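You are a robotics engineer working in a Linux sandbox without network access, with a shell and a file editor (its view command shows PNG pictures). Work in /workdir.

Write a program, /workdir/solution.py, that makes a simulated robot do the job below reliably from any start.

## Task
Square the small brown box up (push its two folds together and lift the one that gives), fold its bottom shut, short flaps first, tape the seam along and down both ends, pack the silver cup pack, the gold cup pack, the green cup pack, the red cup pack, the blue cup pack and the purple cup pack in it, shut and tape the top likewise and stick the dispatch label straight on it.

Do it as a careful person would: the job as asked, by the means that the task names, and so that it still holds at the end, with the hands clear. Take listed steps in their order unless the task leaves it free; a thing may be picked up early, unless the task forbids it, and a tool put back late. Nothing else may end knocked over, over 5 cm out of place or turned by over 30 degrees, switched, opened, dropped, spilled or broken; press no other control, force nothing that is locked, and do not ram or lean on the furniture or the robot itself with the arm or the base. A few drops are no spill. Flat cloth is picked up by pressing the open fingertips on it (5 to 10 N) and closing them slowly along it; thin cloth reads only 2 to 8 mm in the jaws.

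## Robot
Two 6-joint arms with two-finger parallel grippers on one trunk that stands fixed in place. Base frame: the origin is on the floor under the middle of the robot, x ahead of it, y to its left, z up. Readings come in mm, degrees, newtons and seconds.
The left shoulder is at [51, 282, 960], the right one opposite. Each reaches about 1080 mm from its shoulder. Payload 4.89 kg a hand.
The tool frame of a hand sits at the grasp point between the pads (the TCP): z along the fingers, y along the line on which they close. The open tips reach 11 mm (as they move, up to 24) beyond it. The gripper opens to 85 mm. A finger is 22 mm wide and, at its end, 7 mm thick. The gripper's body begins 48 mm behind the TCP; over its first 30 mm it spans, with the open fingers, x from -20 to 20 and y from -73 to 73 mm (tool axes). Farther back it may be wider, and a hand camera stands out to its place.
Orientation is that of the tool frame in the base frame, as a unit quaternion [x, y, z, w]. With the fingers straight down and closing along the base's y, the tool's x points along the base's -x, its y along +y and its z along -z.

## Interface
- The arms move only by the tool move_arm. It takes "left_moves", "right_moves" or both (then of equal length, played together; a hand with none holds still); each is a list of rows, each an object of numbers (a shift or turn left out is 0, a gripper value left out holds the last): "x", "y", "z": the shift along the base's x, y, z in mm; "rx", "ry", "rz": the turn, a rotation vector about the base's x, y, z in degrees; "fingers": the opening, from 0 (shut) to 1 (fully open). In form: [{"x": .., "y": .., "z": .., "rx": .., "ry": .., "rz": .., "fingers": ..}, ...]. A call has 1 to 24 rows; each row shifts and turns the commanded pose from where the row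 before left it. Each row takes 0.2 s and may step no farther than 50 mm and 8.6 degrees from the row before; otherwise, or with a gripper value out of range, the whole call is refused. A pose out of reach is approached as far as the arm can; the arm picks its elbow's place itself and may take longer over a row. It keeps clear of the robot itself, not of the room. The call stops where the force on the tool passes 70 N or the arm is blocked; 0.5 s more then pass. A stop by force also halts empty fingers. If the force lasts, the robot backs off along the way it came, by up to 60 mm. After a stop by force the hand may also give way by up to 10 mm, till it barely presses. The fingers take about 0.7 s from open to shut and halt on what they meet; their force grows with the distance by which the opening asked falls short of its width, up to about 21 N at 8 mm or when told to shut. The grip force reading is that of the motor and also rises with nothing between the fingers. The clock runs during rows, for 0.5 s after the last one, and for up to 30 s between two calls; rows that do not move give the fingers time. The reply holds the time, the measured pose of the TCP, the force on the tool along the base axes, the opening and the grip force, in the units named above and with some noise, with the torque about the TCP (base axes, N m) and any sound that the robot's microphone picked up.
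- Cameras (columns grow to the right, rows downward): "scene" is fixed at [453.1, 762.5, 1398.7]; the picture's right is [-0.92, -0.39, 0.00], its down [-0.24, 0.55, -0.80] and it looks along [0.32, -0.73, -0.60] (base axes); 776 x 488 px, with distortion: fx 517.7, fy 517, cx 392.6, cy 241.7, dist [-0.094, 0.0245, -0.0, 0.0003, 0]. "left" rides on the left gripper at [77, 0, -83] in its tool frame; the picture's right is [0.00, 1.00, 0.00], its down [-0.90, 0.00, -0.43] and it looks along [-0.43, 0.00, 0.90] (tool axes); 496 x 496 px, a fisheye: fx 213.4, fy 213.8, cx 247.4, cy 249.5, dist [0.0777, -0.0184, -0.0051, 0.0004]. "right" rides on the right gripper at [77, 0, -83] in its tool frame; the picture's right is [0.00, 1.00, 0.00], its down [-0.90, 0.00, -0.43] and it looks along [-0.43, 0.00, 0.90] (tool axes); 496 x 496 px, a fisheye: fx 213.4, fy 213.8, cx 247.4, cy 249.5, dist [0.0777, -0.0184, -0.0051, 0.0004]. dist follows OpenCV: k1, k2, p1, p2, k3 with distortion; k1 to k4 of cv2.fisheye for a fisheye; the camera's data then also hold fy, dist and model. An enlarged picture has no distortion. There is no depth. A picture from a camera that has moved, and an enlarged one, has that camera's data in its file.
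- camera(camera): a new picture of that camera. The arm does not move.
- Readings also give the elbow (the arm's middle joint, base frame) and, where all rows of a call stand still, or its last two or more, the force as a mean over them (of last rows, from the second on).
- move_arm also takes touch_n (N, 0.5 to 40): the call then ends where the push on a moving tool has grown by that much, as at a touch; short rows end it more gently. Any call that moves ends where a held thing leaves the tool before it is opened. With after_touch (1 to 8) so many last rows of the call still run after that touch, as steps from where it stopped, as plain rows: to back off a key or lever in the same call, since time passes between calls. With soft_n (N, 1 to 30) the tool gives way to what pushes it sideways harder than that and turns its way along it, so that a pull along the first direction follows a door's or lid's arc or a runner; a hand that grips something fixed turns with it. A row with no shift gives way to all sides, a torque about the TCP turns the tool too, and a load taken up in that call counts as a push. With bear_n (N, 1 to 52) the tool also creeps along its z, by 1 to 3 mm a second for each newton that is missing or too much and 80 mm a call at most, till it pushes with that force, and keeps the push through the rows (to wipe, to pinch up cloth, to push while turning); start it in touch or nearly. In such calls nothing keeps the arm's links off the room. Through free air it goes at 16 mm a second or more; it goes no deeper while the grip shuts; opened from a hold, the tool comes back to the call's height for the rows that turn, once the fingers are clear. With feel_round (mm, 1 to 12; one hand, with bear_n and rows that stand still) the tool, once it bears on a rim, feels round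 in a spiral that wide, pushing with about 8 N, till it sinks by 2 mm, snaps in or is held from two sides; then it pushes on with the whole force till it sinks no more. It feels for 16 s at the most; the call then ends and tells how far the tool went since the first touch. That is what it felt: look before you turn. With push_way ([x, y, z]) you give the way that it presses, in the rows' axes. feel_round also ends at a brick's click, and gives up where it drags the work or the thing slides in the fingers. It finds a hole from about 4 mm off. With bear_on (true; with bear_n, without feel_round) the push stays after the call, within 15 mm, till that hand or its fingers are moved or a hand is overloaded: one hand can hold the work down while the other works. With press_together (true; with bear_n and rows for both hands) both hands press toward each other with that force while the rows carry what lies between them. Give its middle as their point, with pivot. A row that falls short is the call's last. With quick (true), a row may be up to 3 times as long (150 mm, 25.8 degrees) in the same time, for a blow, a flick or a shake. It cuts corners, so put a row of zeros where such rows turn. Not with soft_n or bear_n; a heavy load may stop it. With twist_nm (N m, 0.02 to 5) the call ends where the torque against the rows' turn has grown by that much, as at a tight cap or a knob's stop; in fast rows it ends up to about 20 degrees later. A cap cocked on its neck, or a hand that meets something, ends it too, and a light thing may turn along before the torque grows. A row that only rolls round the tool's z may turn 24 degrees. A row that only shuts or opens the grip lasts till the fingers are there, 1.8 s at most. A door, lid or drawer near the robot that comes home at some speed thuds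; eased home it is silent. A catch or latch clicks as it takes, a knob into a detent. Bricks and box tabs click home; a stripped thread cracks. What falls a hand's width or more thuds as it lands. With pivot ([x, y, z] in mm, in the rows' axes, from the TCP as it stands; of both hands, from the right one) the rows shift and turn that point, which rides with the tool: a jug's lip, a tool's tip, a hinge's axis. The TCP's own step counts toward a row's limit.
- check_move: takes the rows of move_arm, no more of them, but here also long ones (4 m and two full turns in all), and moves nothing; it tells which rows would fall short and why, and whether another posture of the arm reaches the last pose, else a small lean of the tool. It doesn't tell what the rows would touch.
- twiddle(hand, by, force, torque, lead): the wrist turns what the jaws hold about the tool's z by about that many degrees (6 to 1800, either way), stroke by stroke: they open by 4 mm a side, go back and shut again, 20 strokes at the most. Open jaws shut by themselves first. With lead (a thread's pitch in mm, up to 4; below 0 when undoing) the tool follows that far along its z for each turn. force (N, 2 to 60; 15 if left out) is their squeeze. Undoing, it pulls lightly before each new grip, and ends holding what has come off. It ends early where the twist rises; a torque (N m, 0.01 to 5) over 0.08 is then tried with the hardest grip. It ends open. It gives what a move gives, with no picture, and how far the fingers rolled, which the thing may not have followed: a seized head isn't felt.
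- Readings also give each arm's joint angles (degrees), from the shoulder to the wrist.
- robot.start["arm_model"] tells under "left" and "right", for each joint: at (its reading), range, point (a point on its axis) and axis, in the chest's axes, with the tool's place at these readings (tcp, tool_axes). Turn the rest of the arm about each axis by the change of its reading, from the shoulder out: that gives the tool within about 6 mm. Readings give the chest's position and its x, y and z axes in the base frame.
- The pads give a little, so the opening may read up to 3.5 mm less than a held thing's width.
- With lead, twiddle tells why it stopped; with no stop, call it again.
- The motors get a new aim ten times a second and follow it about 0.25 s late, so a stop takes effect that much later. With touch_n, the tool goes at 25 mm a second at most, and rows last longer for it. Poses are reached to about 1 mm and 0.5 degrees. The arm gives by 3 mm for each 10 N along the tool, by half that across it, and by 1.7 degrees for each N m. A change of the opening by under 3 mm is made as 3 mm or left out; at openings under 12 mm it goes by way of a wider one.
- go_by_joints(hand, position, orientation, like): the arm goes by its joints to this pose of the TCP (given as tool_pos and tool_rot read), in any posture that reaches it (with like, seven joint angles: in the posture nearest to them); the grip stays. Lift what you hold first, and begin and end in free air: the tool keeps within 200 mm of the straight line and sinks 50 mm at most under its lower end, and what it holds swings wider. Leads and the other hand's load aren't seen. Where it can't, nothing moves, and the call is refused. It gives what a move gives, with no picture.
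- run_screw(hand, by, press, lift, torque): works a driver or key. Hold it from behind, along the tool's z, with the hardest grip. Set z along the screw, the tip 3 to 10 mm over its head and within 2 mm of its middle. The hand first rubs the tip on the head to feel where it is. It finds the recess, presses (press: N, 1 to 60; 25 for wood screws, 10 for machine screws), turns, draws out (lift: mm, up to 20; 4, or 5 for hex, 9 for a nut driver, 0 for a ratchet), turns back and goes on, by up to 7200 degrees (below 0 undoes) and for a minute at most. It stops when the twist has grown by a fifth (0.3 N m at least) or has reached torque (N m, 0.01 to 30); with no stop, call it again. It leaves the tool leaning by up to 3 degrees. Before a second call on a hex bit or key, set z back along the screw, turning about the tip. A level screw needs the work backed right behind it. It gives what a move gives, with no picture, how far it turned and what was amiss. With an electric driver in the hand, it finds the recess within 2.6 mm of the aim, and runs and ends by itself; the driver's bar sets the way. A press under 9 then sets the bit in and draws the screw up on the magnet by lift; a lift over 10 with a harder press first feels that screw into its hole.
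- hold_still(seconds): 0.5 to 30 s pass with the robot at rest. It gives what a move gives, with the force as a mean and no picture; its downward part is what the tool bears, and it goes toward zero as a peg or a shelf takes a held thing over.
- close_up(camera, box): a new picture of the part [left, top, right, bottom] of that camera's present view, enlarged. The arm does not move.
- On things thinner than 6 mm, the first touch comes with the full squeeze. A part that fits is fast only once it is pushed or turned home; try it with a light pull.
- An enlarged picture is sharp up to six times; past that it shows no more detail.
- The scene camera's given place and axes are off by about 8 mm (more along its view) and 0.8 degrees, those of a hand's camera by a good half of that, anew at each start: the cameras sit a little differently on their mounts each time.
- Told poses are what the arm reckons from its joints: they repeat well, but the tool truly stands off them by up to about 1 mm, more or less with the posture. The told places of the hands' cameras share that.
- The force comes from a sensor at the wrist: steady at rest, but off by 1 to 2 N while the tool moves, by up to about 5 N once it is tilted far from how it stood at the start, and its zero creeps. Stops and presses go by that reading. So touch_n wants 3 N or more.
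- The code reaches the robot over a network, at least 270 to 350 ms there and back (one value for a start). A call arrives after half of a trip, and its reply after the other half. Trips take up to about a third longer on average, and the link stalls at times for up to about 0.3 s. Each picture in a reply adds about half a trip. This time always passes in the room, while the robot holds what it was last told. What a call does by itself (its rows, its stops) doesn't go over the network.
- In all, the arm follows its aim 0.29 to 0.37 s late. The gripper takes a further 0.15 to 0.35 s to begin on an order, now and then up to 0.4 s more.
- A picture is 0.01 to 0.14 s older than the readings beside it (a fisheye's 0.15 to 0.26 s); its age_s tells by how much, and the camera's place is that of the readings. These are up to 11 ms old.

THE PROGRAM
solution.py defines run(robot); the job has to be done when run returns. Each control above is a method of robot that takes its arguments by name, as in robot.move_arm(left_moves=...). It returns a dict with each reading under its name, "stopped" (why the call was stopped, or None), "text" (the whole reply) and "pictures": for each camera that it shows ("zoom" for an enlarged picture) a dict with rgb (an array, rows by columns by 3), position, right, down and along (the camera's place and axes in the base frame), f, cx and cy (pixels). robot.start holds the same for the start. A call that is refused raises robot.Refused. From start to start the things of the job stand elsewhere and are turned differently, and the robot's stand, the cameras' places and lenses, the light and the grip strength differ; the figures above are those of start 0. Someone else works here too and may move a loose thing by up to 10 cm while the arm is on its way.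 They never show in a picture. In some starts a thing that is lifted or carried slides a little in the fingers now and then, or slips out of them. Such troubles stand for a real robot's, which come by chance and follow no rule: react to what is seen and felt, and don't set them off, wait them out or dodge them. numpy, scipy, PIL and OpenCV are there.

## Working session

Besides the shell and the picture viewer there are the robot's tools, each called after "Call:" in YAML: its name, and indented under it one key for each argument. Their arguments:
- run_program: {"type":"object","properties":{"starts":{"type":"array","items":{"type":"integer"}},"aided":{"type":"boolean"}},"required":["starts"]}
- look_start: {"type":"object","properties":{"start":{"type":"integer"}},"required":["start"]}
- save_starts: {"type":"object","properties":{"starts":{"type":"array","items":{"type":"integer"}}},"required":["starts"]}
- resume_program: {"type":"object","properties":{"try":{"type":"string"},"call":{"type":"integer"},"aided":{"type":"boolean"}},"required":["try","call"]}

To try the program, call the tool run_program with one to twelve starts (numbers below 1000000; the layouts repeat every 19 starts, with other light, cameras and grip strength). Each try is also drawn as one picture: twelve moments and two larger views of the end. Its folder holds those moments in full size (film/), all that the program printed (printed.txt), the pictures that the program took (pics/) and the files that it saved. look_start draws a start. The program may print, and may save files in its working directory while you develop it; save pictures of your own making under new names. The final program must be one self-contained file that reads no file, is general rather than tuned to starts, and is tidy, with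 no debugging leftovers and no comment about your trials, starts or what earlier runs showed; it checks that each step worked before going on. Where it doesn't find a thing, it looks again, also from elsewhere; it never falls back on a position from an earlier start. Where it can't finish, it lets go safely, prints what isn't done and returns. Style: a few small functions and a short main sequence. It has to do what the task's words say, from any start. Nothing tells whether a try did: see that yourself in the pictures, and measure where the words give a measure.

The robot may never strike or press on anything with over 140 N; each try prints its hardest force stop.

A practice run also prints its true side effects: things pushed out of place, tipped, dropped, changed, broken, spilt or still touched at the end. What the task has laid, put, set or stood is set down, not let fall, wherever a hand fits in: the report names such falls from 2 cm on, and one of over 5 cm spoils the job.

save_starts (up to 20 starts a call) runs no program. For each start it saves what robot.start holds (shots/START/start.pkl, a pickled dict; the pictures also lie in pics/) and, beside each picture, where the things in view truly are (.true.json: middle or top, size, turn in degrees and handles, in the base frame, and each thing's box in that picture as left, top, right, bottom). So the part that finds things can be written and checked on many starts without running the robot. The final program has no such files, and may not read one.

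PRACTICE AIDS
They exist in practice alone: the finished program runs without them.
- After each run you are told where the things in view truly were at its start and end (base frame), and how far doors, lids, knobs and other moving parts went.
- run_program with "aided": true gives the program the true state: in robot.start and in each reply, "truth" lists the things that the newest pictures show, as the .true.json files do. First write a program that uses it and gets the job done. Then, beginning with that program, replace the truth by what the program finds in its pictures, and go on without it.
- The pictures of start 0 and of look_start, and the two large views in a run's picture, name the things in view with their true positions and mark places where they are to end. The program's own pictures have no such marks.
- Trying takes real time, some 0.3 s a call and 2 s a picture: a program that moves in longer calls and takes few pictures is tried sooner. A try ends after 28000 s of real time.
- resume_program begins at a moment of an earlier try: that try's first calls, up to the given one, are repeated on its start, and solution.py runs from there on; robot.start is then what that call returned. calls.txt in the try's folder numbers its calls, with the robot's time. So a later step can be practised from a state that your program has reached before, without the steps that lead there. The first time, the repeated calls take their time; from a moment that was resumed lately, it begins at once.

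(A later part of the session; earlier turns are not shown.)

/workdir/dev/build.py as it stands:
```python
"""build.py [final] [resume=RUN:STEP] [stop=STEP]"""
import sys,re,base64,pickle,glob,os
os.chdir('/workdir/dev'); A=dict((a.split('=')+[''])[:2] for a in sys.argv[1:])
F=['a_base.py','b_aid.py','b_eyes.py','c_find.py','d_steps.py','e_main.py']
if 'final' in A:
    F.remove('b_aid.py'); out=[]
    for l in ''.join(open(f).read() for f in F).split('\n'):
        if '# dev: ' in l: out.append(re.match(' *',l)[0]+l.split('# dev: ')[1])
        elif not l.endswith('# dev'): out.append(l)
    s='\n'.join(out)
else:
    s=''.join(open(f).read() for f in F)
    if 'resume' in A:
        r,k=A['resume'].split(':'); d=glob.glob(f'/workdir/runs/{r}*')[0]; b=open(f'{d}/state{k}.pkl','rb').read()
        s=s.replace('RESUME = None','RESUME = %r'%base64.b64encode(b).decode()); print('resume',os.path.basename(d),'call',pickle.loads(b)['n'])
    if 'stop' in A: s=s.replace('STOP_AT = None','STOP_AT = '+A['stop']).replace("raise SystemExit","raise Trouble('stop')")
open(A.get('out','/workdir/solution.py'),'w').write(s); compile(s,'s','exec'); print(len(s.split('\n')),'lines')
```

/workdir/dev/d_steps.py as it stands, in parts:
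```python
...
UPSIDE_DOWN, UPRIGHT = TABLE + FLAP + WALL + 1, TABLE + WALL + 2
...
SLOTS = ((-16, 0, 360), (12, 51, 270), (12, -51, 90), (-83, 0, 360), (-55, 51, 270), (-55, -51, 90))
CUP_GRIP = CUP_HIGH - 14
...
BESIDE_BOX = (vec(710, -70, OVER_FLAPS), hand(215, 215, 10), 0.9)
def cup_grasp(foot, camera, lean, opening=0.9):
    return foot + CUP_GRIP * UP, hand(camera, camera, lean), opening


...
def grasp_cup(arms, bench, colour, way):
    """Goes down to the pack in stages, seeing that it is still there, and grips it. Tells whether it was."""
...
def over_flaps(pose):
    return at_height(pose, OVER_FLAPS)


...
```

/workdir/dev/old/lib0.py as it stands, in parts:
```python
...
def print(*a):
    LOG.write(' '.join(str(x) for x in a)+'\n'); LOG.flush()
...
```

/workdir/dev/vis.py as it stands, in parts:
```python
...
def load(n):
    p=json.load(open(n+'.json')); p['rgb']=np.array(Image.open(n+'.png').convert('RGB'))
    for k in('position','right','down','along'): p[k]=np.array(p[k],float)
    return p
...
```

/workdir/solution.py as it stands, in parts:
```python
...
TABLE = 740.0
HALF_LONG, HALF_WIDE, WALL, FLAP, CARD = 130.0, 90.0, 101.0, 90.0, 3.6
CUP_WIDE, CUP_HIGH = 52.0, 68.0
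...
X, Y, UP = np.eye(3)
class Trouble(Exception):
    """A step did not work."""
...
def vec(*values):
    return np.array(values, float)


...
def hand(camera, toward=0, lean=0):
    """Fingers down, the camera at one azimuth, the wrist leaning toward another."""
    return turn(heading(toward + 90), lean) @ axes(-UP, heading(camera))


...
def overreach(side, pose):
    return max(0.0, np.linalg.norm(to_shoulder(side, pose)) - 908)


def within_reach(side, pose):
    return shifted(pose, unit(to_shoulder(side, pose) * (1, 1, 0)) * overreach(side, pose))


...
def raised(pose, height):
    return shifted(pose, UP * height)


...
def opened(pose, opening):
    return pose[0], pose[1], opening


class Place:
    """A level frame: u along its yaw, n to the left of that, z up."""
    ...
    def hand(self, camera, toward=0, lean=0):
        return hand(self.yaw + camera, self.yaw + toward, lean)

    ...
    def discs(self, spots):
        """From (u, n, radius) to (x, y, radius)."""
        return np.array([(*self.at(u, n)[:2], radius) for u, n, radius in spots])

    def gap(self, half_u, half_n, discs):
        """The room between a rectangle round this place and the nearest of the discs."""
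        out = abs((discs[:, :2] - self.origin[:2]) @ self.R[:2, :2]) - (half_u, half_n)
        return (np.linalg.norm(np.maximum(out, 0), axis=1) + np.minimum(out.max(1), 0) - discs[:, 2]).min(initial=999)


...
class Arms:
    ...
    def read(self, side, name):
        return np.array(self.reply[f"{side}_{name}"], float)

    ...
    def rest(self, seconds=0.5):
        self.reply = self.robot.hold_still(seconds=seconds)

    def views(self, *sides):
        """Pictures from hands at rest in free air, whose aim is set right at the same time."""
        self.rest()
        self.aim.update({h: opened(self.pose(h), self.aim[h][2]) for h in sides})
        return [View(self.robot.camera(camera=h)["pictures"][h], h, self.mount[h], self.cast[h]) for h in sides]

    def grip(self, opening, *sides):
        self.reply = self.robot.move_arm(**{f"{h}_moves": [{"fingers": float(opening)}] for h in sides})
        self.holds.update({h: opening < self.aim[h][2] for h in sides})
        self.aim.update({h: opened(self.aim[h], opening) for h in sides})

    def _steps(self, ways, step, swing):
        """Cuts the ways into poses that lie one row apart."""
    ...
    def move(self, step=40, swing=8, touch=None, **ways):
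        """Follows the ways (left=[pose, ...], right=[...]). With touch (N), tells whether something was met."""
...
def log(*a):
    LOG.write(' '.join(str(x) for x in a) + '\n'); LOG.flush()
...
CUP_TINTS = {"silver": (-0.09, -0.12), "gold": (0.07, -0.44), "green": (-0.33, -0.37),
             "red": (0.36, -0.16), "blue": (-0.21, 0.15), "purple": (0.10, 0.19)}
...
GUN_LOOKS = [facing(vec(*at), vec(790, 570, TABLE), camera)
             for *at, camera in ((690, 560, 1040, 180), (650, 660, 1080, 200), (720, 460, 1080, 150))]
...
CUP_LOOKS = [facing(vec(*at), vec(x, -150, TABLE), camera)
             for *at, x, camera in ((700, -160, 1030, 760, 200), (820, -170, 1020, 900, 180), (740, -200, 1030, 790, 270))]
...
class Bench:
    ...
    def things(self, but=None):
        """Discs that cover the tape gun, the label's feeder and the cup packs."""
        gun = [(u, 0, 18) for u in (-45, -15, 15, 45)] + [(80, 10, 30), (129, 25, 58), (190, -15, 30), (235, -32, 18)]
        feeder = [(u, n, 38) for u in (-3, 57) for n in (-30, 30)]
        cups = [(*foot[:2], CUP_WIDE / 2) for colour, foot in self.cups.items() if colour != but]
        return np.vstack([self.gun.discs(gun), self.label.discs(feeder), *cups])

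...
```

View /tmp/m.png

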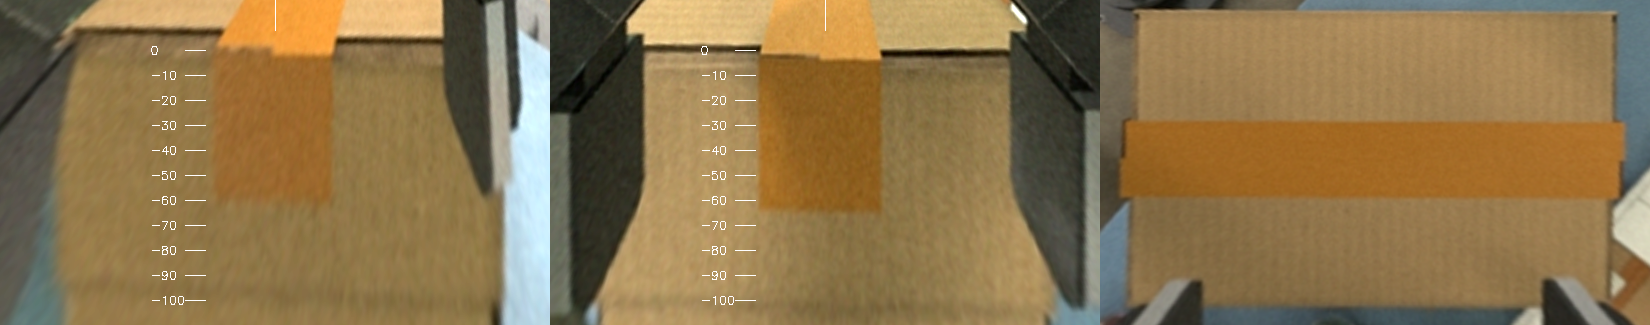

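```bash
cd /workdir/dev; python3 -c "
import json
from PIL import Image
T=json.load(open('/workdir/shots/1/pics/000_right.true.json')); print(str(T)[:100]); print([t for v in T.values() if isinstance(v,list) for t in v if 'cup' in str(t)][:2])
ims=[Image.open(f'/workdir/shots/{s}/pics/000_right.png').crop((100,200,400,460)).resize((660,580),Image.BICUBIC) for s in (1,5)]
m=Image.new('RGB',(1320,580)); [m.paste(i,(660*k,0)) for k,i in enumerate(ims)]; m.save('/tmp/m.png')"; cat dry.py
```

```text
{'time_s': 0.0, 'things': [{'name': 'small brown box', 'centre': [765.0, 290.0, 742.0], 'size': [260
[{'name': 'silver cup pack', 'centre': [615.0, -101.0, 774.0], 'size': [52.0, 52.0, 68.0], 'yaw': -43.0, 'tilt': 0, 'foot_top_z': [740.0, 808.0], 'box': [330, 166, 375, 204]}, {'name': 'gold cup pack', 'centre': [734.0, -74.0, 774.0], 'size': [52.0, 52.0, 68.0], 'yaw': -174.0, 'tilt': 0, 'foot_top_z': [740.0, 808.0], 'box': [335, 231, 372, 268]}]
"""dry.py [layouts] : kinematic dry run with stubbed vision; -v lists each call"""
import sys,os,io,json,glob,re,contextlib,numpy as np
from multiprocessing import Pool
import mock,lay
GUNS={1:(694,541,-10)}
for f in glob.glob('/workdir/runs/036_*/truth.json'):
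    g=json.load(open(f))['red tape gun']; GUNS[int(f.split('start')[1].split('/')[0])%19]=(*g['handles'][0][:2],g['yaw'])
if os.path.exists('/workdir/dev/guns.json'): GUNS.update({int(k):v for k,v in json.load(open('/workdir/dev/guns.json')).items()})
def one(L):
    os.makedirs(f'/tmp/mock{L}',exist_ok=True); os.chdir(f'/tmp/mock{L}')
    g={}; exec(open('/workdir/solution.py').read(),g); m=mock.Mock(); m.obst.pop('cups'); T=lay.truth(L); P=g['Place']; vec=g['vec']
    b=T['small brown box inside']; y=np.radians(b['yaw']); c=np.array(b['top'][:2])+44.5*np.array([-np.sin(y),np.cos(y)]); yaw=b['yaw']+180
    S={'flat':P(*(vec(*c,740)-90*g['heading'](yaw)),yaw)}
    gun=GUNS.get(L,(c[0]-30,c[1]+290,-12)); l=T['dispatch label']
    def locate(views,solids,colour,guess,*a):
        if colour=='brown': return S['flat']
        if colour=='red': return P(*gun[:2],769,gun[2])
        return P(*l['centre'],l['yaw']+90) if guess.origin[2]==815 else guess
    sr=g['slide_route']; ofb=g['on_flat_box']
    def on_flat(f,h):
        if h==60: S['flat']=f
        return ofb(f,h)
    g.update(locate=locate,on_flat_box=on_flat,locate_box=lambda v,s,guess,size:(guess,size),search=lambda *a:(0,0,0),fit=lambda v,m,start,*a:(np.array(start,float),1),
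      locate_cups=lambda v,cols,mid,half:{k:(vec(*T[k+' cup pack']['centre'][:2],740) if mid[2]==740 else mid) for k in cols},
      feel=lambda arms,free,guess,f,gv:(arms.move(left=[free,guess],step=6,swing=4),0)[1],require=lambda *a:None,truth=lambda *a:None,snap=lambda *a,**k:None,handle_seat=lambda a:np.zeros(4),cup_sag=lambda a:0,round_tops=lambda *a:(np.ones(1),0))
    class FV:
        tint=0
        def sample(s,*a): return -np.ones((2,2,2))
        pixels=local=channel=lambda s,*a:0
    g['Arms'].views=lambda s,*h:[FV() for _ in h]
    g['Arms'].heard=property(lambda s:['rip','snap'],lambda s,v:None)
    w=g['Arms'].width; g['Arms'].width=lambda s,h:w(s,h) or 22
    bg=g['begin']
    def begin(a,b,t):
        print('STEP',t[0][0]); bg(a,b,t); m.obst.pop('box',0)
        if 'label' in t[0][0] or 'tape the top' in t[0][0]: m.obst['box']=([-134,-94,-103],[134,94,3],b.box)
        if 'tape the bottom' in t[0][0]: m.obst['box']=([-134,-94,-192],[134,94,3],b.box)
        m.obst['leaflet']=([925,0,740],[1100,420,760])
        m.obst['gun']=([65,-45,-29],[250,80,29],b.gun); m.obst['handle']=([-60,-12,-29],[72,12,18],b.gun)
        if 'tape' in t[0][0]: m.obst.pop('gun'); m.obst.pop('handle')
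        m.obst['feeder']=([-33,-60,-75],[87,60,0],b.label)
    g['begin']=begin
    out=io.StringIO()
    with contextlib.redirect_stdout(out): g['run'](m)
    lines=out.getvalue().split('\n'); open('calls.txt','w').write(out.getvalue()); bad=[]; step='survey'
    for ln in lines:
        if ln.startswith('STEP'): step=ln[5:]
        elif ln and ln[0].isdigit():
            cl=float(ln.split('clear ')[1].split()[0]); e=max(int(x) for x in re.findall(r'\.\.(\d+)',ln)); st=max(int(x) for x in re.findall(r'step(\d+)',ln)); s5=min(float(x) for x in re.findall(r's5=([\d.]+)',ln))
            if 'SHORT' in ln or cl<8 or e>147 or st>26 or s5<0.2: bad.append(f'   [{step}] {ln}')
        elif ln: bad.append(ln)
    route=[x for x in open('log.txt') if 'route' in x]
    return f'layout {L} t={m.t:.0f} gun{tuple(int(x) for x in gun)} '+''.join(route).rstrip()+''.join('\n'+x for x in bad[:12])
if __name__=='__main__':
    for r in Pool(os.cpu_count()).imap(one,[int(a) for a in sys.argv[1:]] or range(19)): print(r,flush=True)
```

View /tmp/m.png

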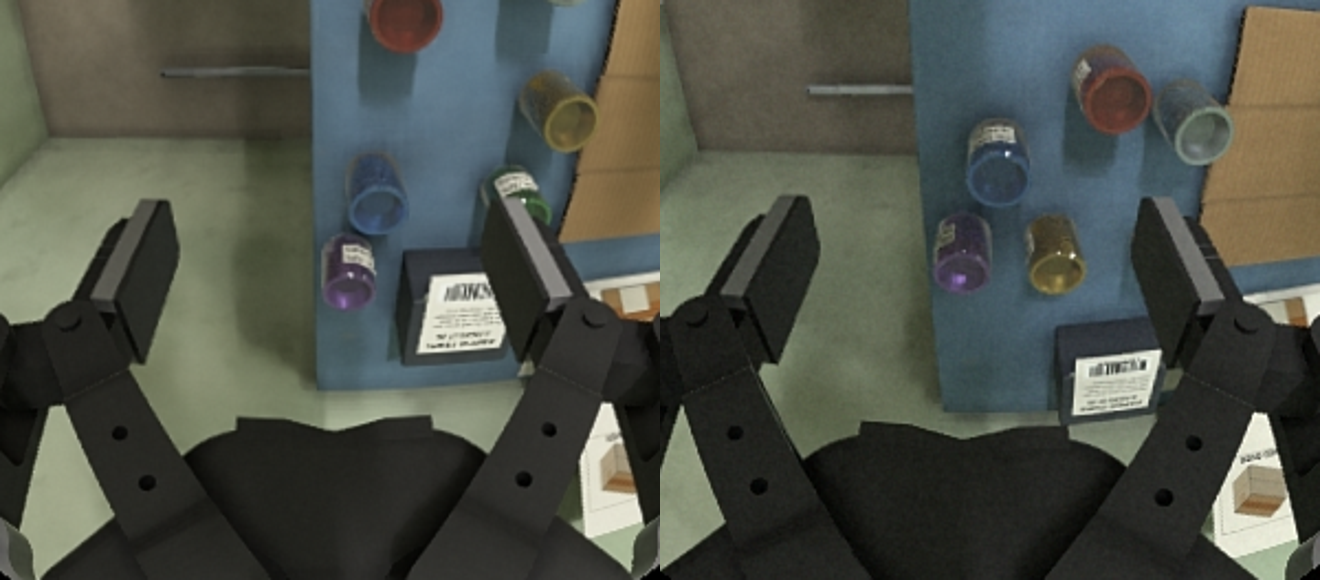

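```bash
cd /workdir/dev; cp d_steps.py old/d_steps_049.py; cat > /tmp/e.py <<'E'
import random
def free_way2(bench, colour, want):
    def room(way):
        foot = bench.cups[colour]
        at = Place(*foot, way[0])
        body = at.discs([(10, 52, 25), (10, -52, 25), (25, 0, 40), (100, 0, 25)])
        return min(15, at.gap(14, 55, bench.things(but=colour)), bench.box.gap(HALF_LONG + 8, HALF_WIDE + 8, body),
                   15 - 3 * overreach("right", raised(cup_grasp(foot, *way), 105))) - abs(way[0] - want) / 50 - way[1] / 5
    return max(((camera, lean) for camera in range(95, 326, 10) for lean in (10, 20)), key=room)
def all_truth(arms, tag):
    for n, t in sorted(arms.robot.T.items()):
        if 'cup pack' in n: DATA.setdefault(tag, {})[n.split()[0]] = t
DATA = {}
def survey(arms, bench, tag):
    n0 = arms.robot.n; P = []
    B = bench.box
    for pose in CUP_LOOKS + [(B.at(-20, -10, 150), hand(215, 215, 10), .9), (B.at(-45, 0, 150), hand(360, 200, 10), .9), (B.at(0,-10, 150), hand(270, 270, 10), .9)]:
        if pose[1][0, 0] > .9: arms.move(right=[(pose[0], hand(290), .9)])
        arms.move(right=[pose]); v = arms.views('right')[0]; all_truth(arms, tag); P.append(arms.robot.n)
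    arms.move(right=[BESIDE_BOX])
    for c, t in DATA[tag].items():
        if (t['tilt'] > 3 or c == tag) and t['centre'][2] > 740:
            p = vec(*t['centre'])
            log('  T', c, t['centre'], t['yaw'], t['tilt'], 'IN' if B.gap(130, 90, np.array([[*p[:2], 0]])) < 0 else '')
            if c == tag and B.gap(130, 90, np.array([[*p[:2], 0]])) > 0 and t['tilt'] > 3:
                for cam in (180, 270):
                    arms.move(right=[within_reach('right', (vec(p[0], min(p[1], -40), 910), hand(cam, cam, 10), .9))]); arms.views('right'); P.append(arms.robot.n)
                arms.move(right=[BESIDE_BOX])
    if tag not in DATA[tag]: log('  T', tag, 'not seen')
    DATA[tag]['_calls'] = P; DATA[tag]['_box'] = [*B.origin, B.yaw]
    json.dump(DATA, open('drops.json', 'w'))
def pack(arms, bench):
    random.seed(int(arms.reply['time_s'] * 10))
    arms.move(left=[GUN_LOOKS[0]], right=[BESIDE_BOX])
    for k, (colour, (u, n, camera)) in enumerate(zip(CUP_TINTS, SLOTS)):
        if colour not in bench.cups: continue
        way = free_way2(bench, colour, camera)
        if not grasp_cup(arms, bench, colour, way):
            arms.move(right=[BESIDE_BOX]); log(colour, 'skipped'); continue
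        place = cup_grasp(bench.box.at(u, n, TABLE + 6 - UPRIGHT), bench.box.yaw + camera, way[1], (CUP_WIDE + 7) / 85)
        grasp = arms.aim['right']; low = raised(grasp, 105); gate = cup_grasp(vec(760, -60, TABLE + 105), camera, way[1])
        mid = cup_grasp((low[0] + gate[0]) / 2 - CUP_GRIP * UP, (camera + way[0]) / 2, way[1])
        arms.move(right=[raised(grasp, 25)], step=12)
        poses = [opened(within_reach('right', p), grasp[2]) for p in (low, mid, gate, over_flaps(gate), over_flaps(place), raised(place, 100), raised(place, 35))]
        rows = [s['right'] for s in arms._steps({'right': poses}, 35, 8)]
        drop = random.randrange(2, len(rows) - 4) if k in (1, 3, 4, 5) or random.random() < .3 else None
        log(colour, way, 'rows', len(rows), 'drop', drop, drop and rows[drop][0])
        if drop is None:
            arms.move(right=rows, step=36, swing=8.3)
            arms.move(right=[opened(raised(place, -3), grasp[2])], step=3, touch=4)
            arms.grip(place[2], "right"); arms.rest()
            arms.move(right=[raised(place, 85), within_reach("right", over_flaps(place))], step=25)
        else:
            last = max(i for i, r in enumerate(rows) if r[0][2] > 940)
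            arms.move(right=[r if i < drop - 1 else opened(r, .75) for i, r in enumerate(rows[:max(last, drop + 1) + 1])], step=36, swing=8.3)
            arms.move(right=[within_reach("right", over_flaps(arms.aim['right']))])
        arms.move(right=[BESIDE_BOX])
        if drop is not None:
            survey(arms, bench, colour)
            for c, t in DATA[colour].items():
                if c in bench.cups:
                    if t['tilt'] < 3: bench.cups[c] = vec(*t['centre'][:2], TABLE)
                    else: del bench.cups[c]
    raise Trouble('stop')
STEPS = (*STEPS[:5], ('pack', pack))
E
python3 build.py; cat /tmp/e.py >> ../solution.py; cp /tmp/e.py old/drops.py; python3 -c "compile(open('/workdir/solution.py').read(),'s','exec')"
```

```text
1282 lines
```

Call:
run_program:
  starts: [21,26,28,30,31,33,35,36]
  aided: true

```text
start 21: the program ran to its end; ended at 740 s after 368 calls; force stops 0; side effects: cup pack was dropped, not set down; cup pack was dropped, not set down; cup pack was dropped, not set down; red cup pack was let fall 21 cm into its place; purple cup pack was let fall 20 cm into its place; picture: runs/050_start21/film.png
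truly, at the start (base frame, mm): small brown box middle [693.0, 362.0, 742.0], turned -85.0 degrees; silver cup pack middle [624.0, -11.0, 774.0], turned 15.0 degrees; small brown box inside top [649.0, 358.0, 833.0], turned -85.0 degrees; gold cup pack middle [708.0, -19.0, 774.0], turned -41.0 degrees; green cup pack middle [827.0, -28.0, 774.0], turned 57.0 degrees; red cup pack middle [611.0, -173.0, 774.0], turned 141.0 degrees; blue cup pack middle [721.0, -110.0, 774.0], turned 126.0 degrees; purple cup pack middle [811.0, -124.0, 774.0], turned -24.0 degrees; dispatch label middle [971.0, -72.0, 815.0], turned -70.0 degrees; small brown box left wall middle [690.0, 402.0, 749.0], turned to 2.0 degrees (shut 90.0, open 0.0); small brown box left bottom flap middle [598.0, 394.0, 749.0], turned to 0.0 degrees (shut 90.0, open 0.0); small brown box left top flap middle [782.0, 409.0, 749.0], turned to 0.0 degrees (shut 90.0, open 0.0); small brown box front bottom flap middle [597.0, 353.0, 742.0], turned to 0.0 degrees (shut 90.0, open 0.0); small brown box front top flap middle [789.0, 370.0, 742.0], turned to 0.0 degrees (shut 90.0, open 0.0); small brown box back wall middle [709.0, 182.0, 752.0], turned to 178.0 degrees (shut 90.0, open 0.0); small brown box back bottom flap middle [613.0, 174.0, 752.0], turned to 0.0 degrees (shut 90.0, open 0.0)
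truly, at the end (base frame, mm): small brown box middle [711.0, 237.0, 792.0], turned 0.0 degrees; silver cup pack middle [589.0, 17.0, 766.0], turned 172.0 degrees; gold cup pack middle [883.0, -134.0, 766.0], turned 79.0 degrees; green cup pack middle [897.0, -43.0, 766.0], turned 105.0 degrees; red cup pack middle [606.0, 199.0, 773.0], turned 180.0 degrees; blue cup pack middle [720.0, 11.0, 765.0], turned -130.0 degrees; purple cup pack middle [846.0, 24.0, 766.0], turned -59.0 degrees; dispatch label middle [971.0, -72.0, 815.0], turned -70.0 degrees; small brown box front top flap middle [711.0, 237.0, 889.0], turned to 0.2 degrees (shut 90.0, open 0.0); small brown box back top flap middle [710.0, 54.0, 889.0], turned to 0.7 degrees (shut 90.0, open 0.0); small brown box left top flap middle [579.0, 146.0, 885.0], turned to 0.6 degrees (shut 90.0, open 0.0); small brown box back wall middle [710.0, 53.0, 792.0], turned to 90.1 degrees (shut 90.0, open 0.0); small brown box left wall middle [579.0, 146.0, 792.0], turned to 89.9 degrees (shut 90.0, open 0.0); small brown box right top flap middle [842.0, 145.0, 885.0], turned to 0.0 degrees (shut 90.0, open 0.0); small brown box left bottom flap middle [624.0, 146.0, 746.0], turned to 91.0 degrees (shut 90.0, open 0.0); small brown box back bottom flap middle [710.0, 99.0, 742.0], turned to 90.3 degrees (shut 90.0, open 0.0)
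truly, parts that move: small brown box left wall turns from 90 (shut) to 0 (open) degrees: 2 at the start, 2 to 135 on the way, 89.9 at the end; small brown box left bottom flap turns from 90 (shut) to 0 (open) degrees: 0 at the start, -2.2 to 156.7 on the way, 91 at the end; small brown box left top flap turns from 90 (shut) to 0 (open) degrees: 0 at the start, 0 to 0.6 on the way, 0.6 at the end; small brown box front bottom flap turns from 90 (shut) to 0 (open) degrees: 0 at the start, 0 to 90.5 on the way, 90.3 at the end; small brown box front top flap turns from 90 (shut) to 0 (open) degrees: 0 at the start, 0 to 0.4 on the way, 0.2 at the end; small brown box back wall turns from 90 (shut) to 0 (open) degrees: 178 at the start, 45 to 178 on the way, 90.1 at the end; small brown box back bottom flap turns from 90 (shut) to 0 (open) degrees: 0 at the start, 0 to 90.5 on the way, 90.3 at the end; small brown box right bottom flap turns from 90 (shut) to 0 (open) degrees: -0 at the start, -0.8 to 154.9 on the way, 91.6 at the end
Stopped, because stop. Not done: pack.

start 26: the program ran to its end; ended at 782 s after 386 calls; force stops 0; side effects: cup pack was dropped, not set down; cup pack was dropped, not set down; cup pack was dropped, not set down; cup pack was dropped, not set down; cup pack was dropped, not set down; gold cup pack was let fall 20 cm into its place; picture: runs/050_start26/film.png
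truly, at the start (base frame, mm): small brown box middle [765.0, 290.0, 742.0], turned -90.0 degrees; silver cup pack middle [660.0, -95.0, 774.0], turned -99.0 degrees; small brown box inside top [720.0, 290.0, 833.0], turned -90.0 degrees; gold cup pack middle [747.0, -85.0, 774.0], turned 149.0 degrees; green cup pack middle [865.0, -61.0, 774.0], turned -81.0 degrees; red cup pack middle [624.0, -207.0, 774.0], turned 36.0 degrees; blue cup pack middle [744.0, -206.0, 774.0], turned -19.0 degrees; purple cup pack middle [825.0, -215.0, 774.0], turned -81.0 degrees; dispatch label middle [940.0, -130.0, 815.0], turned -90.0 degrees; small brown box back bottom flap middle [669.0, 110.0, 752.0], turned to 0.0 degrees (shut 90.0, open 0.0); small brown box right bottom flap middle [673.0, 70.0, 745.0], turned to -0.0 degrees (shut 90.0, open 0.0); small brown box front bottom flap middle [669.0, 290.0, 742.0], turned to 0.0 degrees (shut 90.0, open 0.0); small brown box left bottom flap middle [673.0, 330.0, 749.0], turned to 0.0 degrees (shut 90.0, open 0.0); small brown box back wall middle [765.0, 110.0, 752.0], turned to 178.0 degrees (shut 90.0, open 0.0); small brown box right wall middle [765.0, 70.0, 745.0], turned to 2.0 degrees (shut 90.0, open 0.0); small brown box left wall middle [765.0, 330.0, 749.0], turned to 2.0 degrees (shut 90.0, open 0.0)
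truly, at the end (base frame, mm): small brown box middle [710.0, 221.0, 792.0], turned 1.0 degrees; silver cup pack middle [805.0, 160.0, 773.0], turned -18.0 degrees; gold cup pack middle [608.0, 132.0, 773.0], turned -7.0 degrees; green cup pack middle [874.0, -81.0, 774.0], turned 5.0 degrees; red cup pack middle [686.0, 180.0, 769.0], turned 2.0 degrees; blue cup pack middle [782.0, -167.0, 774.0], turned -15.0 degrees; purple cup pack middle [616.0, 68.0, 773.0], turned -92.0 degrees; dispatch label middle [940.0, -130.0, 815.0], turned -90.0 degrees; small brown box back top flap middle [709.0, 38.0, 889.0], turned to 0.6 degrees (shut 90.0, open 0.0); small brown box front top flap middle [710.0, 220.0, 889.0], turned to 0.2 degrees (shut 90.0, open 0.0); small brown box left top flap middle [578.0, 126.0, 885.0], turned to 0.3 degrees (shut 90.0, open 0.0); small brown box back wall middle [709.0, 37.0, 792.0], turned to 88.5 degrees (shut 90.0, open 0.0); small brown box left wall middle [577.0, 126.0, 792.0], turned to 91.5 degrees (shut 90.0, open 0.0); small brown box right top flap middle [841.0, 131.0, 885.0], turned to -0.0 degrees (shut 90.0, open 0.0); red tape gun middle [787.0, 543.0, 769.0], turned -8.0 degrees; small brown box left bottom flap middle [623.0, 126.0, 746.0], turned to 90.0 degrees (shut 90.0, open 0.0)
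truly, parts that move: small brown box back bottom flap turns from 90 (shut) to 0 (open) degrees: 0 at the start, 0 to 90.4 on the way, 90.2 at the end; small brown box right bottom flap turns from 90 (shut) to 0 (open) degrees: -0 at the start, -0.2 to 155.7 on the way, 90 at the end; small brown box front bottom flap turns from 90 (shut) to 0 (open) degrees: 0 at the start, 0 to 90.5 on the way, 90.2 at the end; small brown box left bottom flap turns from 90 (shut) to 0 (open) degrees: 0 at the start, -1.7 to 156.3 on the way, 90 at the end; small brown box back wall turns from 90 (shut) to 0 (open) degrees: 178 at the start, 45 to 178 on the way, 88.5 at the end; small brown box right wall turns from 90 (shut) to 0 (open) degrees: 2 at the start, 2 to 135 on the way, 91.5 at the end; small brown box left wall turns from 90 (shut) to 0 (open) degrees: 2 at the start, 2 to 135 on the way, 91.5 at the end; small brown box back top flap turns from 90 (shut) to 0 (open) degrees: 0 at the start, 0 to 0.8 on the way, 0.6 at the end
Stopped, because stop. Not done: pack.

start 28: the program ran to its end; ended at 745 s after 363 calls; force stops 0; side effects: cup pack on the floor; cup pack was dropped, not set down; cup pack was dropped, not set down; cup pack was dropped, not set down; cup pack was dropped, not set down; gold cup pack was let fall 19 cm into its place; picture: runs/050_start28/film.png
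truly, at the start (base frame, mm): small brown box middle [771.0, 325.0, 742.0], turned -97.0 degrees; silver cup pack middle [704.0, -60.0, 774.0], turned -145.0 degrees; small brown box inside top [727.0, 330.0, 833.0], turned -97.0 degrees; gold cup pack middle [789.0, -72.0, 774.0], turned -81.0 degrees; green cup pack middle [907.0, -69.0, 774.0], turned -82.0 degrees; red cup pack middle [712.0, -161.0, 774.0], turned -114.0 degrees; blue cup pack middle [815.0, -154.0, 774.0], turned 159.0 degrees; purple cup pack middle [895.0, -155.0, 774.0], turned 9.0 degrees; dispatch label middle [1019.0, -60.0, 815.0], turned -81.0 degrees; small brown box front bottom flap middle [675.0, 336.0, 742.0], turned to 0.0 degrees (shut 90.0, open 0.0); small brown box left bottom flap middle [684.0, 376.0, 749.0], turned to 0.0 degrees (shut 90.0, open 0.0); small brown box back bottom flap middle [654.0, 158.0, 752.0], turned to 0.0 degrees (shut 90.0, open 0.0); small brown box right bottom flap middle [653.0, 118.0, 745.0], turned to -0.0 degrees (shut 90.0, open 0.0); small brown box left wall middle [776.0, 365.0, 749.0], turned to 2.0 degrees (shut 90.0, open 0.0); small brown box back wall middle [750.0, 147.0, 752.0], turned to 178.0 degrees (shut 90.0, open 0.0); small brown box right wall middle [745.0, 106.0, 745.0], turned to 2.0 degrees (shut 90.0, open 0.0)
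truly, at the end (base frame, mm): small brown box middle [711.0, 222.0, 792.0], turned 1.0 degrees; silver cup pack middle [668.0, -115.0, 774.0], turned -145.0 degrees; gold cup pack middle [688.0, 192.0, 772.0], turned -110.0 degrees; green cup pack middle [720.0, 79.0, 778.0], turned 153.0 degrees; red cup pack middle [766.0, -59.0, 774.0], turned -77.0 degrees; blue cup pack middle [863.0, -74.0, 766.0], turned -96.0 degrees; purple cup pack middle [633.0, -249.0, 26.0], turned 46.0 degrees; dispatch label middle [1019.0, -60.0, 815.0], turned -81.0 degrees; small brown box back top flap middle [709.0, 38.0, 889.0], turned to 0.4 degrees (shut 90.0, open 0.0); small brown box front top flap middle [711.0, 221.0, 889.0], turned to 0.7 degrees (shut 90.0, open 0.0); small brown box left top flap middle [578.0, 127.0, 885.0], turned to 0.3 degrees (shut 90.0, open 0.0); small brown box back wall middle [709.0, 38.0, 792.0], turned to 88.5 degrees (shut 90.0, open 0.0); small brown box left wall middle [578.0, 127.0, 792.0], turned to 91.5 degrees (shut 90.0, open 0.0); small brown box right top flap middle [842.0, 132.0, 885.0], turned to -0.0 degrees (shut 90.0, open 0.0); small brown box left bottom flap middle [624.0, 127.0, 746.0], turned to 90.0 degrees (shut 90.0, open 0.0)
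truly, parts that move: small brown box front bottom flap turns from 90 (shut) to 0 (open) degrees: 0 at the start, 0 to 90.4 on the way, 90.2 at the end; small brown box left bottom flap turns from 90 (shut) to 0 (open) degrees: 0 at the start, -1.2 to 155.1 on the way, 90 at the end; small brown box back bottom flap turns from 90 (shut) to 0 (open) degrees: 0 at the start, 0 to 90.4 on the way, 90.2 at the end; small brown box right bottom flap turns from 90 (shut) to 0 (open) degrees: -0 at the start, -0.7 to 155.3 on the way, 90 at the end; small brown box left wall turns from 90 (shut) to 0 (open) degrees: 2 at the start, 2 to 135 on the way, 91.5 at the end; small brown box back wall turns from 90 (shut) to 0 (open) degrees: 178 at the start, 45 to 178 on the way, 88.5 at the end; small brown box right wall turns from 90 (shut) to 0 (open) degrees: 2 at the start, 2 to 135 on the way, 91.5 at the end; small brown box left top flap turns from 90 (shut) to 0 (open) degrees: 0 at the start, 0 to 0.3 on the way, 0.3 at the end
Stopped, because stop. Not done: pack.

start 30: the program ran to its end; ended at 746 s after 361 calls; force stops 0; side effects: cup pack on the floor; cup pack was dropped, not set down; cup pack was dropped, not set down; cup pack was dropped, not set down; red cup pack was let fall 11 cm into its place; blue cup pack was let fall 7 cm into its place; picture: runs/050_start30/film.png
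truly, at the start (base frame, mm): small brown box middle [728.0, 224.0, 742.0], turned -85.0 degrees; silver cup pack middle [700.0, -181.0, 774.0], turned -50.0 degrees; small brown box inside top [684.0, 220.0, 833.0], turned -85.0 degrees; gold cup pack middle [794.0, -181.0, 774.0], turned -104.0 degrees; green cup pack middle [787.0, -273.0, 774.0], turned -151.0 degrees; red cup pack middle [695.0, -271.0, 774.0], turned 6.0 degrees; blue cup pack middle [876.0, -214.0, 774.0], turned -175.0 degrees; purple cup pack middle [886.0, -288.0, 774.0], turned -176.0 degrees; dispatch label middle [1004.0, -177.0, 815.0], turned -69.0 degrees; small brown box front bottom flap middle [632.0, 216.0, 742.0], turned to 0.0 degrees (shut 90.0, open 0.0); small brown box left bottom flap middle [632.0, 256.0, 749.0], turned to 0.0 degrees (shut 90.0, open 0.0); small brown box back bottom flap middle [648.0, 37.0, 752.0], turned to 0.0 degrees (shut 90.0, open 0.0); small brown box right bottom flap middle [656.0, -3.0, 745.0], turned to -0.0 degrees (shut 90.0, open 0.0); small brown box left wall middle [724.0, 264.0, 749.0], turned to 2.0 degrees (shut 90.0, open 0.0); small brown box back wall middle [744.0, 45.0, 752.0], turned to 178.0 degrees (shut 90.0, open 0.0)
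truly, at the end (base frame, mm): small brown box middle [710.0, 223.0, 792.0], turned 0.0 degrees; silver cup pack middle [627.0, -109.0, 26.0], turned -101.0 degrees; gold cup pack middle [829.0, -132.0, 774.0], turned -102.0 degrees; green cup pack middle [720.0, 75.0, 778.0], turned 174.0 degrees; red cup pack middle [671.0, -288.0, 765.0], turned -33.0 degrees; blue cup pack middle [815.0, -213.0, 774.0], turned -146.0 degrees; purple cup pack middle [760.0, -61.0, 774.0], turned 179.0 degrees; dispatch label middle [1004.0, -177.0, 815.0], turned -69.0 degrees; small brown box back top flap middle [711.0, 39.0, 889.0], turned to 0.5 degrees (shut 90.0, open 0.0); small brown box front top flap middle [710.0, 222.0, 889.0], turned to 0.3 degrees (shut 90.0, open 0.0); small brown box left top flap middle [579.0, 132.0, 885.0], turned to 0.2 degrees (shut 90.0, open 0.0); small brown box back wall middle [711.0, 39.0, 792.0], turned to 91.1 degrees (shut 90.0, open 0.0); small brown box left wall middle [579.0, 132.0, 792.0], turned to 88.9 degrees (shut 90.0, open 0.0); small brown box right top flap middle [842.0, 130.0, 885.0], turned to -0.0 degrees (shut 90.0, open 0.0); small brown box left bottom flap middle [624.0, 132.0, 746.0], turned to 90.5 degrees (shut 90.0, open 0.0); red tape gun middle [852.0, 520.0, 769.0], turned -24.0 degrees
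truly, parts that move: small brown box front bottom flap turns from 90 (shut) to 0 (open) degrees: 0 at the start, -0.5 to 90.4 on the way, 90.2 at the end; small brown box left bottom flap turns from 90 (shut) to 0 (open) degrees: 0 at the start, -2.2 to 156.7 on the way, 90.5 at the end; small brown box back bottom flap turns from 90 (shut) to 0 (open) degrees: 0 at the start, 0 to 90.4 on the way, 90.3 at the end; small brown box right bottom flap turns from 90 (shut) to 0 (open) degrees: -0 at the start, -0 to 154.7 on the way, 90.9 at the end; small brown box left wall turns from 90 (shut) to 0 (open) degrees: 2 at the start, 2 to 135 on the way, 88.9 at the end; small brown box back wall turns from 90 (shut) to 0 (open) degrees: 178 at the start, 45 to 178 on the way, 91.1 at the end; small brown box left top flap turns from 90 (shut) to 0 (open) degrees: 0 at the start, 0 to 0.2 on the way, 0.2 at the end; small brown box back top flap turns from 90 (shut) to 0 (open) degrees: 0 at the start, 0 to 1.4 on the way, 0.5 at the end
Stopped, because stop. Not done: pack.

start 31: the program crashed; ended at 576 s after 264 calls; force stops 0; side effects: cup pack on the floor; cup pack was dropped, not set down; cup pack was dropped, not set down; silver cup pack was let fall 22 cm into its place; picture: runs/050_start31/film.png
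truly, at the start (base frame, mm): silver cup pack middle [670.0, -156.0, 774.0], turned -97.0 degrees; small brown box inside top [720.0, 229.0, 833.0], turned -68.0 degrees; gold cup pack middle [761.0, -145.0, 774.0], turned -101.0 degrees; green cup pack middle [864.0, -121.0, 774.0], turned 147.0 degrees; red cup pack middle [691.0, -241.0, 774.0], turned 31.0 degrees; blue cup pack middle [778.0, -228.0, 774.0], turned -166.0 degrees; purple cup pack middle [888.0, -278.0, 774.0], turned -91.0 degrees; dispatch label middle [1037.0, -180.0, 815.0], turned -62.0 degrees; small brown box left bottom flap middle [661.0, 249.0, 749.0], turned to 0.0 degrees (shut 90.0, open 0.0); small brown box front bottom flap middle [672.0, 210.0, 742.0], turned to 0.0 degrees (shut 90.0, open 0.0); small brown box left wall middle [747.0, 283.0, 749.0], turned to 2.0 degrees (shut 90.0, open 0.0); small brown box left top flap middle [833.0, 317.0, 749.0], turned to 0.0 degrees (shut 90.0, open 0.0); small brown box front top flap middle [851.0, 281.0, 742.0], turned to 0.0 degrees (shut 90.0, open 0.0); small brown box back bottom flap middle [738.0, 43.0, 752.0], turned to 0.0 degrees (shut 90.0, open 0.0); small brown box right bottom flap middle [757.0, 7.0, 745.0], turned to -0.0 degrees (shut 90.0, open 0.0); small brown box back wall middle [828.0, 78.0, 752.0], turned to 178.0 degrees (shut 90.0, open 0.0)
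truly, at the end (base frame, mm): 
truly, parts that move: small brown box left bottom flap turns from 90 (shut) to 0 (open) degrees: 0 at the start, -2.5 to 155.5 on the way, 91.2 at the end; small brown box front bottom flap turns from 90 (shut) to 0 (open) degrees: 0 at the start, -0.7 to 90.4 on the way, 90.2 at the end; small brown box left wall turns from 90 (shut) to 0 (open) degrees: 2 at the start, 2 to 135 on the way, 89.1 at the end; small brown box left top flap turns from 90 (shut) to 0 (open) degrees: 0 at the start, 0 to 0 on the way, 0 at the end; small brown box front top flap turns from 90 (shut) to 0 (open) degrees: 0 at the start, 0 to 0.6 on the way, 0.6 at the end; small brown box back bottom flap turns from 90 (shut) to 0 (open) degrees: 0 at the start, 0 to 90.4 on the way, 90.3 at the end; small brown box right bottom flap turns from 90 (shut) to 0 (open) degrees: -0 at the start, -0.1 to 156.2 on the way, 92.1 at the end; small brown box back wall turns from 90 (shut) to 0 (open) degrees: 178 at the start, 45 to 178 on the way, 90.9 at the end
Traceback (most recent call last):
  File "solution.py", line 1276, in run
    todo[0][1](arms, bench)
    ~~~~~~~~~~^^^^^^^^^^^^^
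  File "solution.py", line 1340, in pack
    survey(arms, bench, colour)
    ~~~~~~^^^^^^^^^^^^^^^^^^^^^
  File "solution.py", line 1302, in survey
    for c, t in DATA[tag].items():
                ~~~~^^^^^
KeyError: 'gold'

start 33: the program ran to its end; ended at 769 s after 370 calls; force stops 0; side effects: cup pack on the floor; cup pack was dropped, not set down; cup pack was dropped, not set down; silver cup pack was let fall 9 cm into its place; blue cup pack was let fall 20 cm into its place; picture: runs/050_start33/film.png
truly, at the start (base frame, mm): small brown box middle [761.0, 327.0, 742.0], turned -94.0 degrees; silver cup pack middle [669.0, -92.0, 774.0], turned -117.0 degrees; small brown box inside top [716.0, 331.0, 833.0], turned -94.0 degrees; gold cup pack middle [780.0, -52.0, 774.0], turned -3.0 degrees; green cup pack middle [853.0, -52.0, 774.0], turned 92.0 degrees; red cup pack middle [633.0, -219.0, 774.0], turned -159.0 degrees; blue cup pack middle [715.0, -174.0, 774.0], turned -1.0 degrees; purple cup pack middle [892.0, -247.0, 774.0], turned 12.0 degrees; dispatch label middle [961.0, -125.0, 815.0], turned -66.0 degrees; small brown box back bottom flap middle [651.0, 155.0, 752.0], turned to 0.0 degrees (shut 90.0, open 0.0); small brown box front bottom flap middle [665.0, 334.0, 742.0], turned to 0.0 degrees (shut 90.0, open 0.0); small brown box back wall middle [747.0, 148.0, 752.0], turned to 178.0 degrees (shut 90.0, open 0.0); small brown box left bottom flap middle [672.0, 374.0, 749.0], turned to 0.0 degrees (shut 90.0, open 0.0); small brown box left wall middle [764.0, 367.0, 749.0], turned to 2.0 degrees (shut 90.0, open 0.0); small brown box back top flap middle [843.0, 141.0, 752.0], turned to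 0.0 degrees (shut 90.0, open 0.0); small brown box front top flap middle [857.0, 320.0, 742.0], turned to 0.0 degrees (shut 90.0, open 0.0)
truly, at the end (base frame, mm): small brown box middle [711.0, 220.0, 792.0], turned 0.0 degrees; silver cup pack middle [725.0, -34.0, 765.0], turned -59.0 degrees; gold cup pack middle [918.0, 165.0, 765.0], turned 70.0 degrees; red cup pack middle [667.0, -124.0, 774.0], turned -164.0 degrees; blue cup pack middle [654.0, 185.0, 781.0], turned -13.0 degrees; purple cup pack middle [650.0, 757.0, 25.0], turned 64.0 degrees; dispatch label middle [961.0, -125.0, 815.0], turned -66.0 degrees; small brown box back top flap middle [710.0, 36.0, 889.0], turned to -0.0 degrees (shut 90.0, open 0.0); small brown box front top flap middle [711.0, 220.0, 889.0], turned to 0.3 degrees (shut 90.0, open 0.0); small brown box left top flap middle [579.0, 128.0, 885.0], turned to 0.4 degrees (shut 90.0, open 0.0); small brown box back wall middle [710.0, 36.0, 792.0], turned to 89.4 degrees (shut 90.0, open 0.0); small brown box left wall middle [579.0, 128.0, 792.0], turned to 90.6 degrees (shut 90.0, open 0.0); small brown box right top flap middle [843.0, 129.0, 885.0], turned to 0.0 degrees (shut 90.0, open 0.0); small brown box left bottom flap middle [625.0, 127.0, 746.0], turned to 90.0 degrees (shut 90.0, open 0.0)
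truly, parts that move: small brown box back bottom flap turns from 90 (shut) to 0 (open) degrees: 0 at the start, 0 to 90.4 on the way, 90.3 at the end; small brown box front bottom flap turns from 90 (shut) to 0 (open) degrees: 0 at the start, 0 to 90.4 on the way, 90.2 at the end; small brown box back wall turns from 90 (shut) to 0 (open) degrees: 178 at the start, 45 to 178 on the way, 89.4 at the end; small brown box left bottom flap turns from 90 (shut) to 0 (open) degrees: 0 at the start, -0.1 to 155.1 on the way, 90 at the end; small brown box left wall turns from 90 (shut) to 0 (open) degrees: 2 at the start, 2 to 135 on the way, 90.6 at the end; small brown box back top flap turns from 90 (shut) to 0 (open) degrees: 0 at the start, -0.4 to 0.7 on the way, -0 at the end; small brown box front top flap turns from 90 (shut) to 0 (open) degrees: 0 at the start, 0 to 1.1 on the way, 0.3 at the end; small brown box left top flap turns from 90 (shut) to 0 (open) degrees: 0 at the start, 0 to 0.4 on the way, 0.4 at the end
Stopped, because stop. Not done: pack.

start 35: the program ran to its end; ended at 815 s after 395 calls; force stops 0; side effects: cup pack was dropped, not set down; cup pack was dropped, not set down; cup pack was dropped, not set down; cup pack was dropped, not set down; gold cup pack was let fall 9 cm into its place; red cup pack was let fall 21 cm into its place; picture: runs/050_start35/film.png
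truly, at the start (base frame, mm): small brown box middle [738.0, 287.0, 742.0], turned -73.0 degrees; silver cup pack middle [715.0, -165.0, 774.0], turned 147.0 degrees; small brown box inside top [696.0, 274.0, 833.0], turned -73.0 degrees; gold cup pack middle [743.0, -66.0, 774.0], turned -115.0 degrees; green cup pack middle [977.0, -238.0, 774.0], turned -76.0 degrees; red cup pack middle [837.0, -112.0, 774.0], turned -15.0 degrees; blue cup pack middle [639.0, -84.0, 774.0], turned -174.0 degrees; purple cup pack middle [830.0, -206.0, 774.0], turned -13.0 degrees; dispatch label middle [950.0, -127.0, 815.0], turned -82.0 degrees; small brown box left bottom flap middle [638.0, 298.0, 749.0], turned to 0.0 degrees (shut 90.0, open 0.0); small brown box front bottom flap middle [646.0, 258.0, 742.0], turned to 0.0 degrees (shut 90.0, open 0.0); small brown box back bottom flap middle [700.0, 86.0, 752.0], turned to 0.0 degrees (shut 90.0, open 0.0); small brown box left wall middle [726.0, 325.0, 749.0], turned to 2.0 degrees (shut 90.0, open 0.0); small brown box right bottom flap middle [715.0, 49.0, 745.0], turned to -0.0 degrees (shut 90.0, open 0.0); small brown box back wall middle [792.0, 115.0, 752.0], turned to 178.0 degrees (shut 90.0, open 0.0); small brown box left top flap middle [814.0, 353.0, 749.0], turned to 0.0 degrees (shut 90.0, open 0.0)
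truly, at the end (base frame, mm): small brown box middle [710.0, 222.0, 792.0], turned 0.0 degrees; gold cup pack middle [878.0, -101.0, 766.0], turned 82.0 degrees; green cup pack middle [721.0, 75.0, 778.0], turned 130.0 degrees; red cup pack middle [589.0, -43.0, 766.0], turned -84.0 degrees; blue cup pack middle [797.0, -21.0, 766.0], turned -28.0 degrees; purple cup pack middle [678.0, -106.0, 774.0], turned -4.0 degrees; dispatch label middle [950.0, -127.0, 815.0], turned -82.0 degrees; small brown box back top flap middle [709.0, 39.0, 889.0], turned to 1.0 degrees (shut 90.0, open 0.0); small brown box front top flap middle [710.0, 222.0, 889.0], turned to 0.4 degrees (shut 90.0, open 0.0); small brown box left top flap middle [578.0, 130.0, 885.0], turned to 0.2 degrees (shut 90.0, open 0.0); small brown box back wall middle [709.0, 38.0, 792.0], turned to 89.9 degrees (shut 90.0, open 0.0); small brown box left wall middle [578.0, 130.0, 792.0], turned to 90.1 degrees (shut 90.0, open 0.0); small brown box right top flap middle [842.0, 130.0, 885.0], turned to -0.0 degrees (shut 90.0, open 0.0); small brown box left bottom flap middle [624.0, 130.0, 747.0], turned to 91.5 degrees (shut 90.0, open 0.0); red tape gun middle [800.0, 575.0, 769.0], turned 1.0 degrees
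truly, parts that move: small brown box left bottom flap turns from 90 (shut) to 0 (open) degrees: 0 at the start, -1.3 to 153.7 on the way, 91.5 at the end; small brown box front bottom flap turns from 90 (shut) to 0 (open) degrees: 0 at the start, 0 to 90.4 on the way, 90.3 at the end; small brown box back bottom flap turns from 90 (shut) to 0 (open) degrees: 0 at the start, 0 to 90.4 on the way, 90.3 at the end; small brown box left wall turns from 90 (shut) to 0 (open) degrees: 2 at the start, 2 to 135 on the way, 90.1 at the end; small brown box right bottom flap turns from 90 (shut) to 0 (open) degrees: -0 at the start, -0.5 to 157.8 on the way, 91.5 at the end; small brown box back wall turns from 90 (shut) to 0 (open) degrees: 178 at the start, 45 to 178 on the way, 89.9 at the end; small brown box left top flap turns from 90 (shut) to 0 (open) degrees: 0 at the start, 0 to 0.2 on the way, 0.2 at the end; small brown box front top flap turns from 90 (shut) to 0 (open) degrees: 0 at the start, 0 to 0.8 on the way, 0.4 at the end
Stopped, because stop. Not done: pack.

start 36: the program ran to its end; ended at 816 s after 409 calls; force stops 0; side effects: cup pack on the floor; cup pack was dropped, not set down; cup pack was dropped, not set down; cup pack was dropped, not set down; cup pack was dropped, not set down; cup pack was dropped, not set down; picture: runs/050_start36/film.png
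truly, at the start (base frame, mm): small brown box middle [769.0, 214.0, 742.0], turned -96.0 degrees; silver cup pack middle [650.0, -120.0, 774.0], turned 17.0 degrees; small brown box inside top [725.0, 219.0, 833.0], turned -96.0 degrees; gold cup pack middle [743.0, -124.0, 774.0], turned 19.0 degrees; green cup pack middle [824.0, -280.0, 774.0], turned -86.0 degrees; red cup pack middle [644.0, -245.0, 774.0], turned 14.0 degrees; blue cup pack middle [737.0, -233.0, 774.0], turned 152.0 degrees; purple cup pack middle [838.0, -190.0, 774.0], turned 93.0 degrees; dispatch label middle [945.0, -146.0, 815.0], turned -88.0 degrees; small brown box back bottom flap middle [653.0, 46.0, 752.0], turned to 0.0 degrees (shut 90.0, open 0.0); small brown box front bottom flap middle [673.0, 225.0, 742.0], turned to 0.0 degrees (shut 90.0, open 0.0); small brown box left bottom flap middle [682.0, 264.0, 749.0], turned to 0.0 degrees (shut 90.0, open 0.0); small brown box back wall middle [749.0, 35.0, 752.0], turned to 178.0 degrees (shut 90.0, open 0.0); small brown box left wall middle [774.0, 254.0, 749.0], turned to 2.0 degrees (shut 90.0, open 0.0)
truly, at the end (base frame, mm): small brown box middle [712.0, 223.0, 792.0], turned 0.0 degrees; silver cup pack middle [307.0, -218.0, 26.0], turned -30.0 degrees; small brown box inside top [712.0, 131.0, 748.0], turned 0.0 degrees; gold cup pack middle [672.0, -29.0, 765.0], turned 57.0 degrees; green cup pack middle [721.0, 79.0, 778.0], turned -92.0 degrees; red cup pack middle [624.0, 177.0, 773.0], turned 2.0 degrees; blue cup pack middle [933.0, -47.0, 774.0], turned 15.0 degrees; purple cup pack middle [740.0, -171.0, 766.0], turned 121.0 degrees; dispatch label middle [945.0, -146.0, 815.0], turned -88.0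 degrees; small brown box back top flap middle [709.0, 40.0, 889.0], turned to 0.7 degrees (shut 90.0, open 0.0); small brown box front top flap middle [712.0, 222.0, 889.0], turned to 0.8 degrees (shut 90.0, open 0.0); small brown box left top flap middle [579.0, 130.0, 885.0], turned to 0.5 degrees (shut 90.0, open 0.0); small brown box back wall middle [709.0, 39.0, 792.0], turned to 88.7 degrees (shut 90.0, open 0.0); small brown box left wall middle [578.0, 130.0, 792.0], turned to 91.3 degrees (shut 90.0, open 0.0); small brown box right top flap middle [842.0, 132.0, 885.0], turned to -0.0 degrees (shut 90.0, open 0.0); small brown box left bottom flap middle [624.0, 129.0, 746.0], turned to 90.0 degrees (shut 90.0, open 0.0)
truly, parts that move: small brown box back bottom flap turns from 90 (shut) to 0 (open) degrees: 0 at the start, 0 to 90.4 on the way, 90.3 at the end; small brown box front bottom flap turns from 90 (shut) to 0 (open) degrees: 0 at the start, -0.7 to 90.4 on the way, 90.2 at the end; small brown box left bottom flap turns from 90 (shut) to 0 (open) degrees: 0 at the start, -3.5 to 155.8 on the way, 90 at the end; small brown box back wall turns from 90 (shut) to 0 (open) degrees: 178 at the start, 45 to 178 on the way, 88.7 at the end; small brown box left wall turns from 90 (shut) to 0 (open) degrees: 2 at the start, 2 to 135 on the way, 91.3 at the end; small brown box back top flap turns from 90 (shut) to 0 (open) degrees: 0 at the start, 0 to 0.8 on the way, 0.7 at the end; small brown box front top flap turns from 90 (shut) to 0 (open) degrees: 0 at the start, 0 to 0.9 on the way, 0.8 at the end; small brown box left top flap turns from 90 (shut) to 0 (open) degrees: 0 at the start, 0 to 0.5 on the way, 0.5 at the end
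Stopped, because stop. Not done: pack.
```

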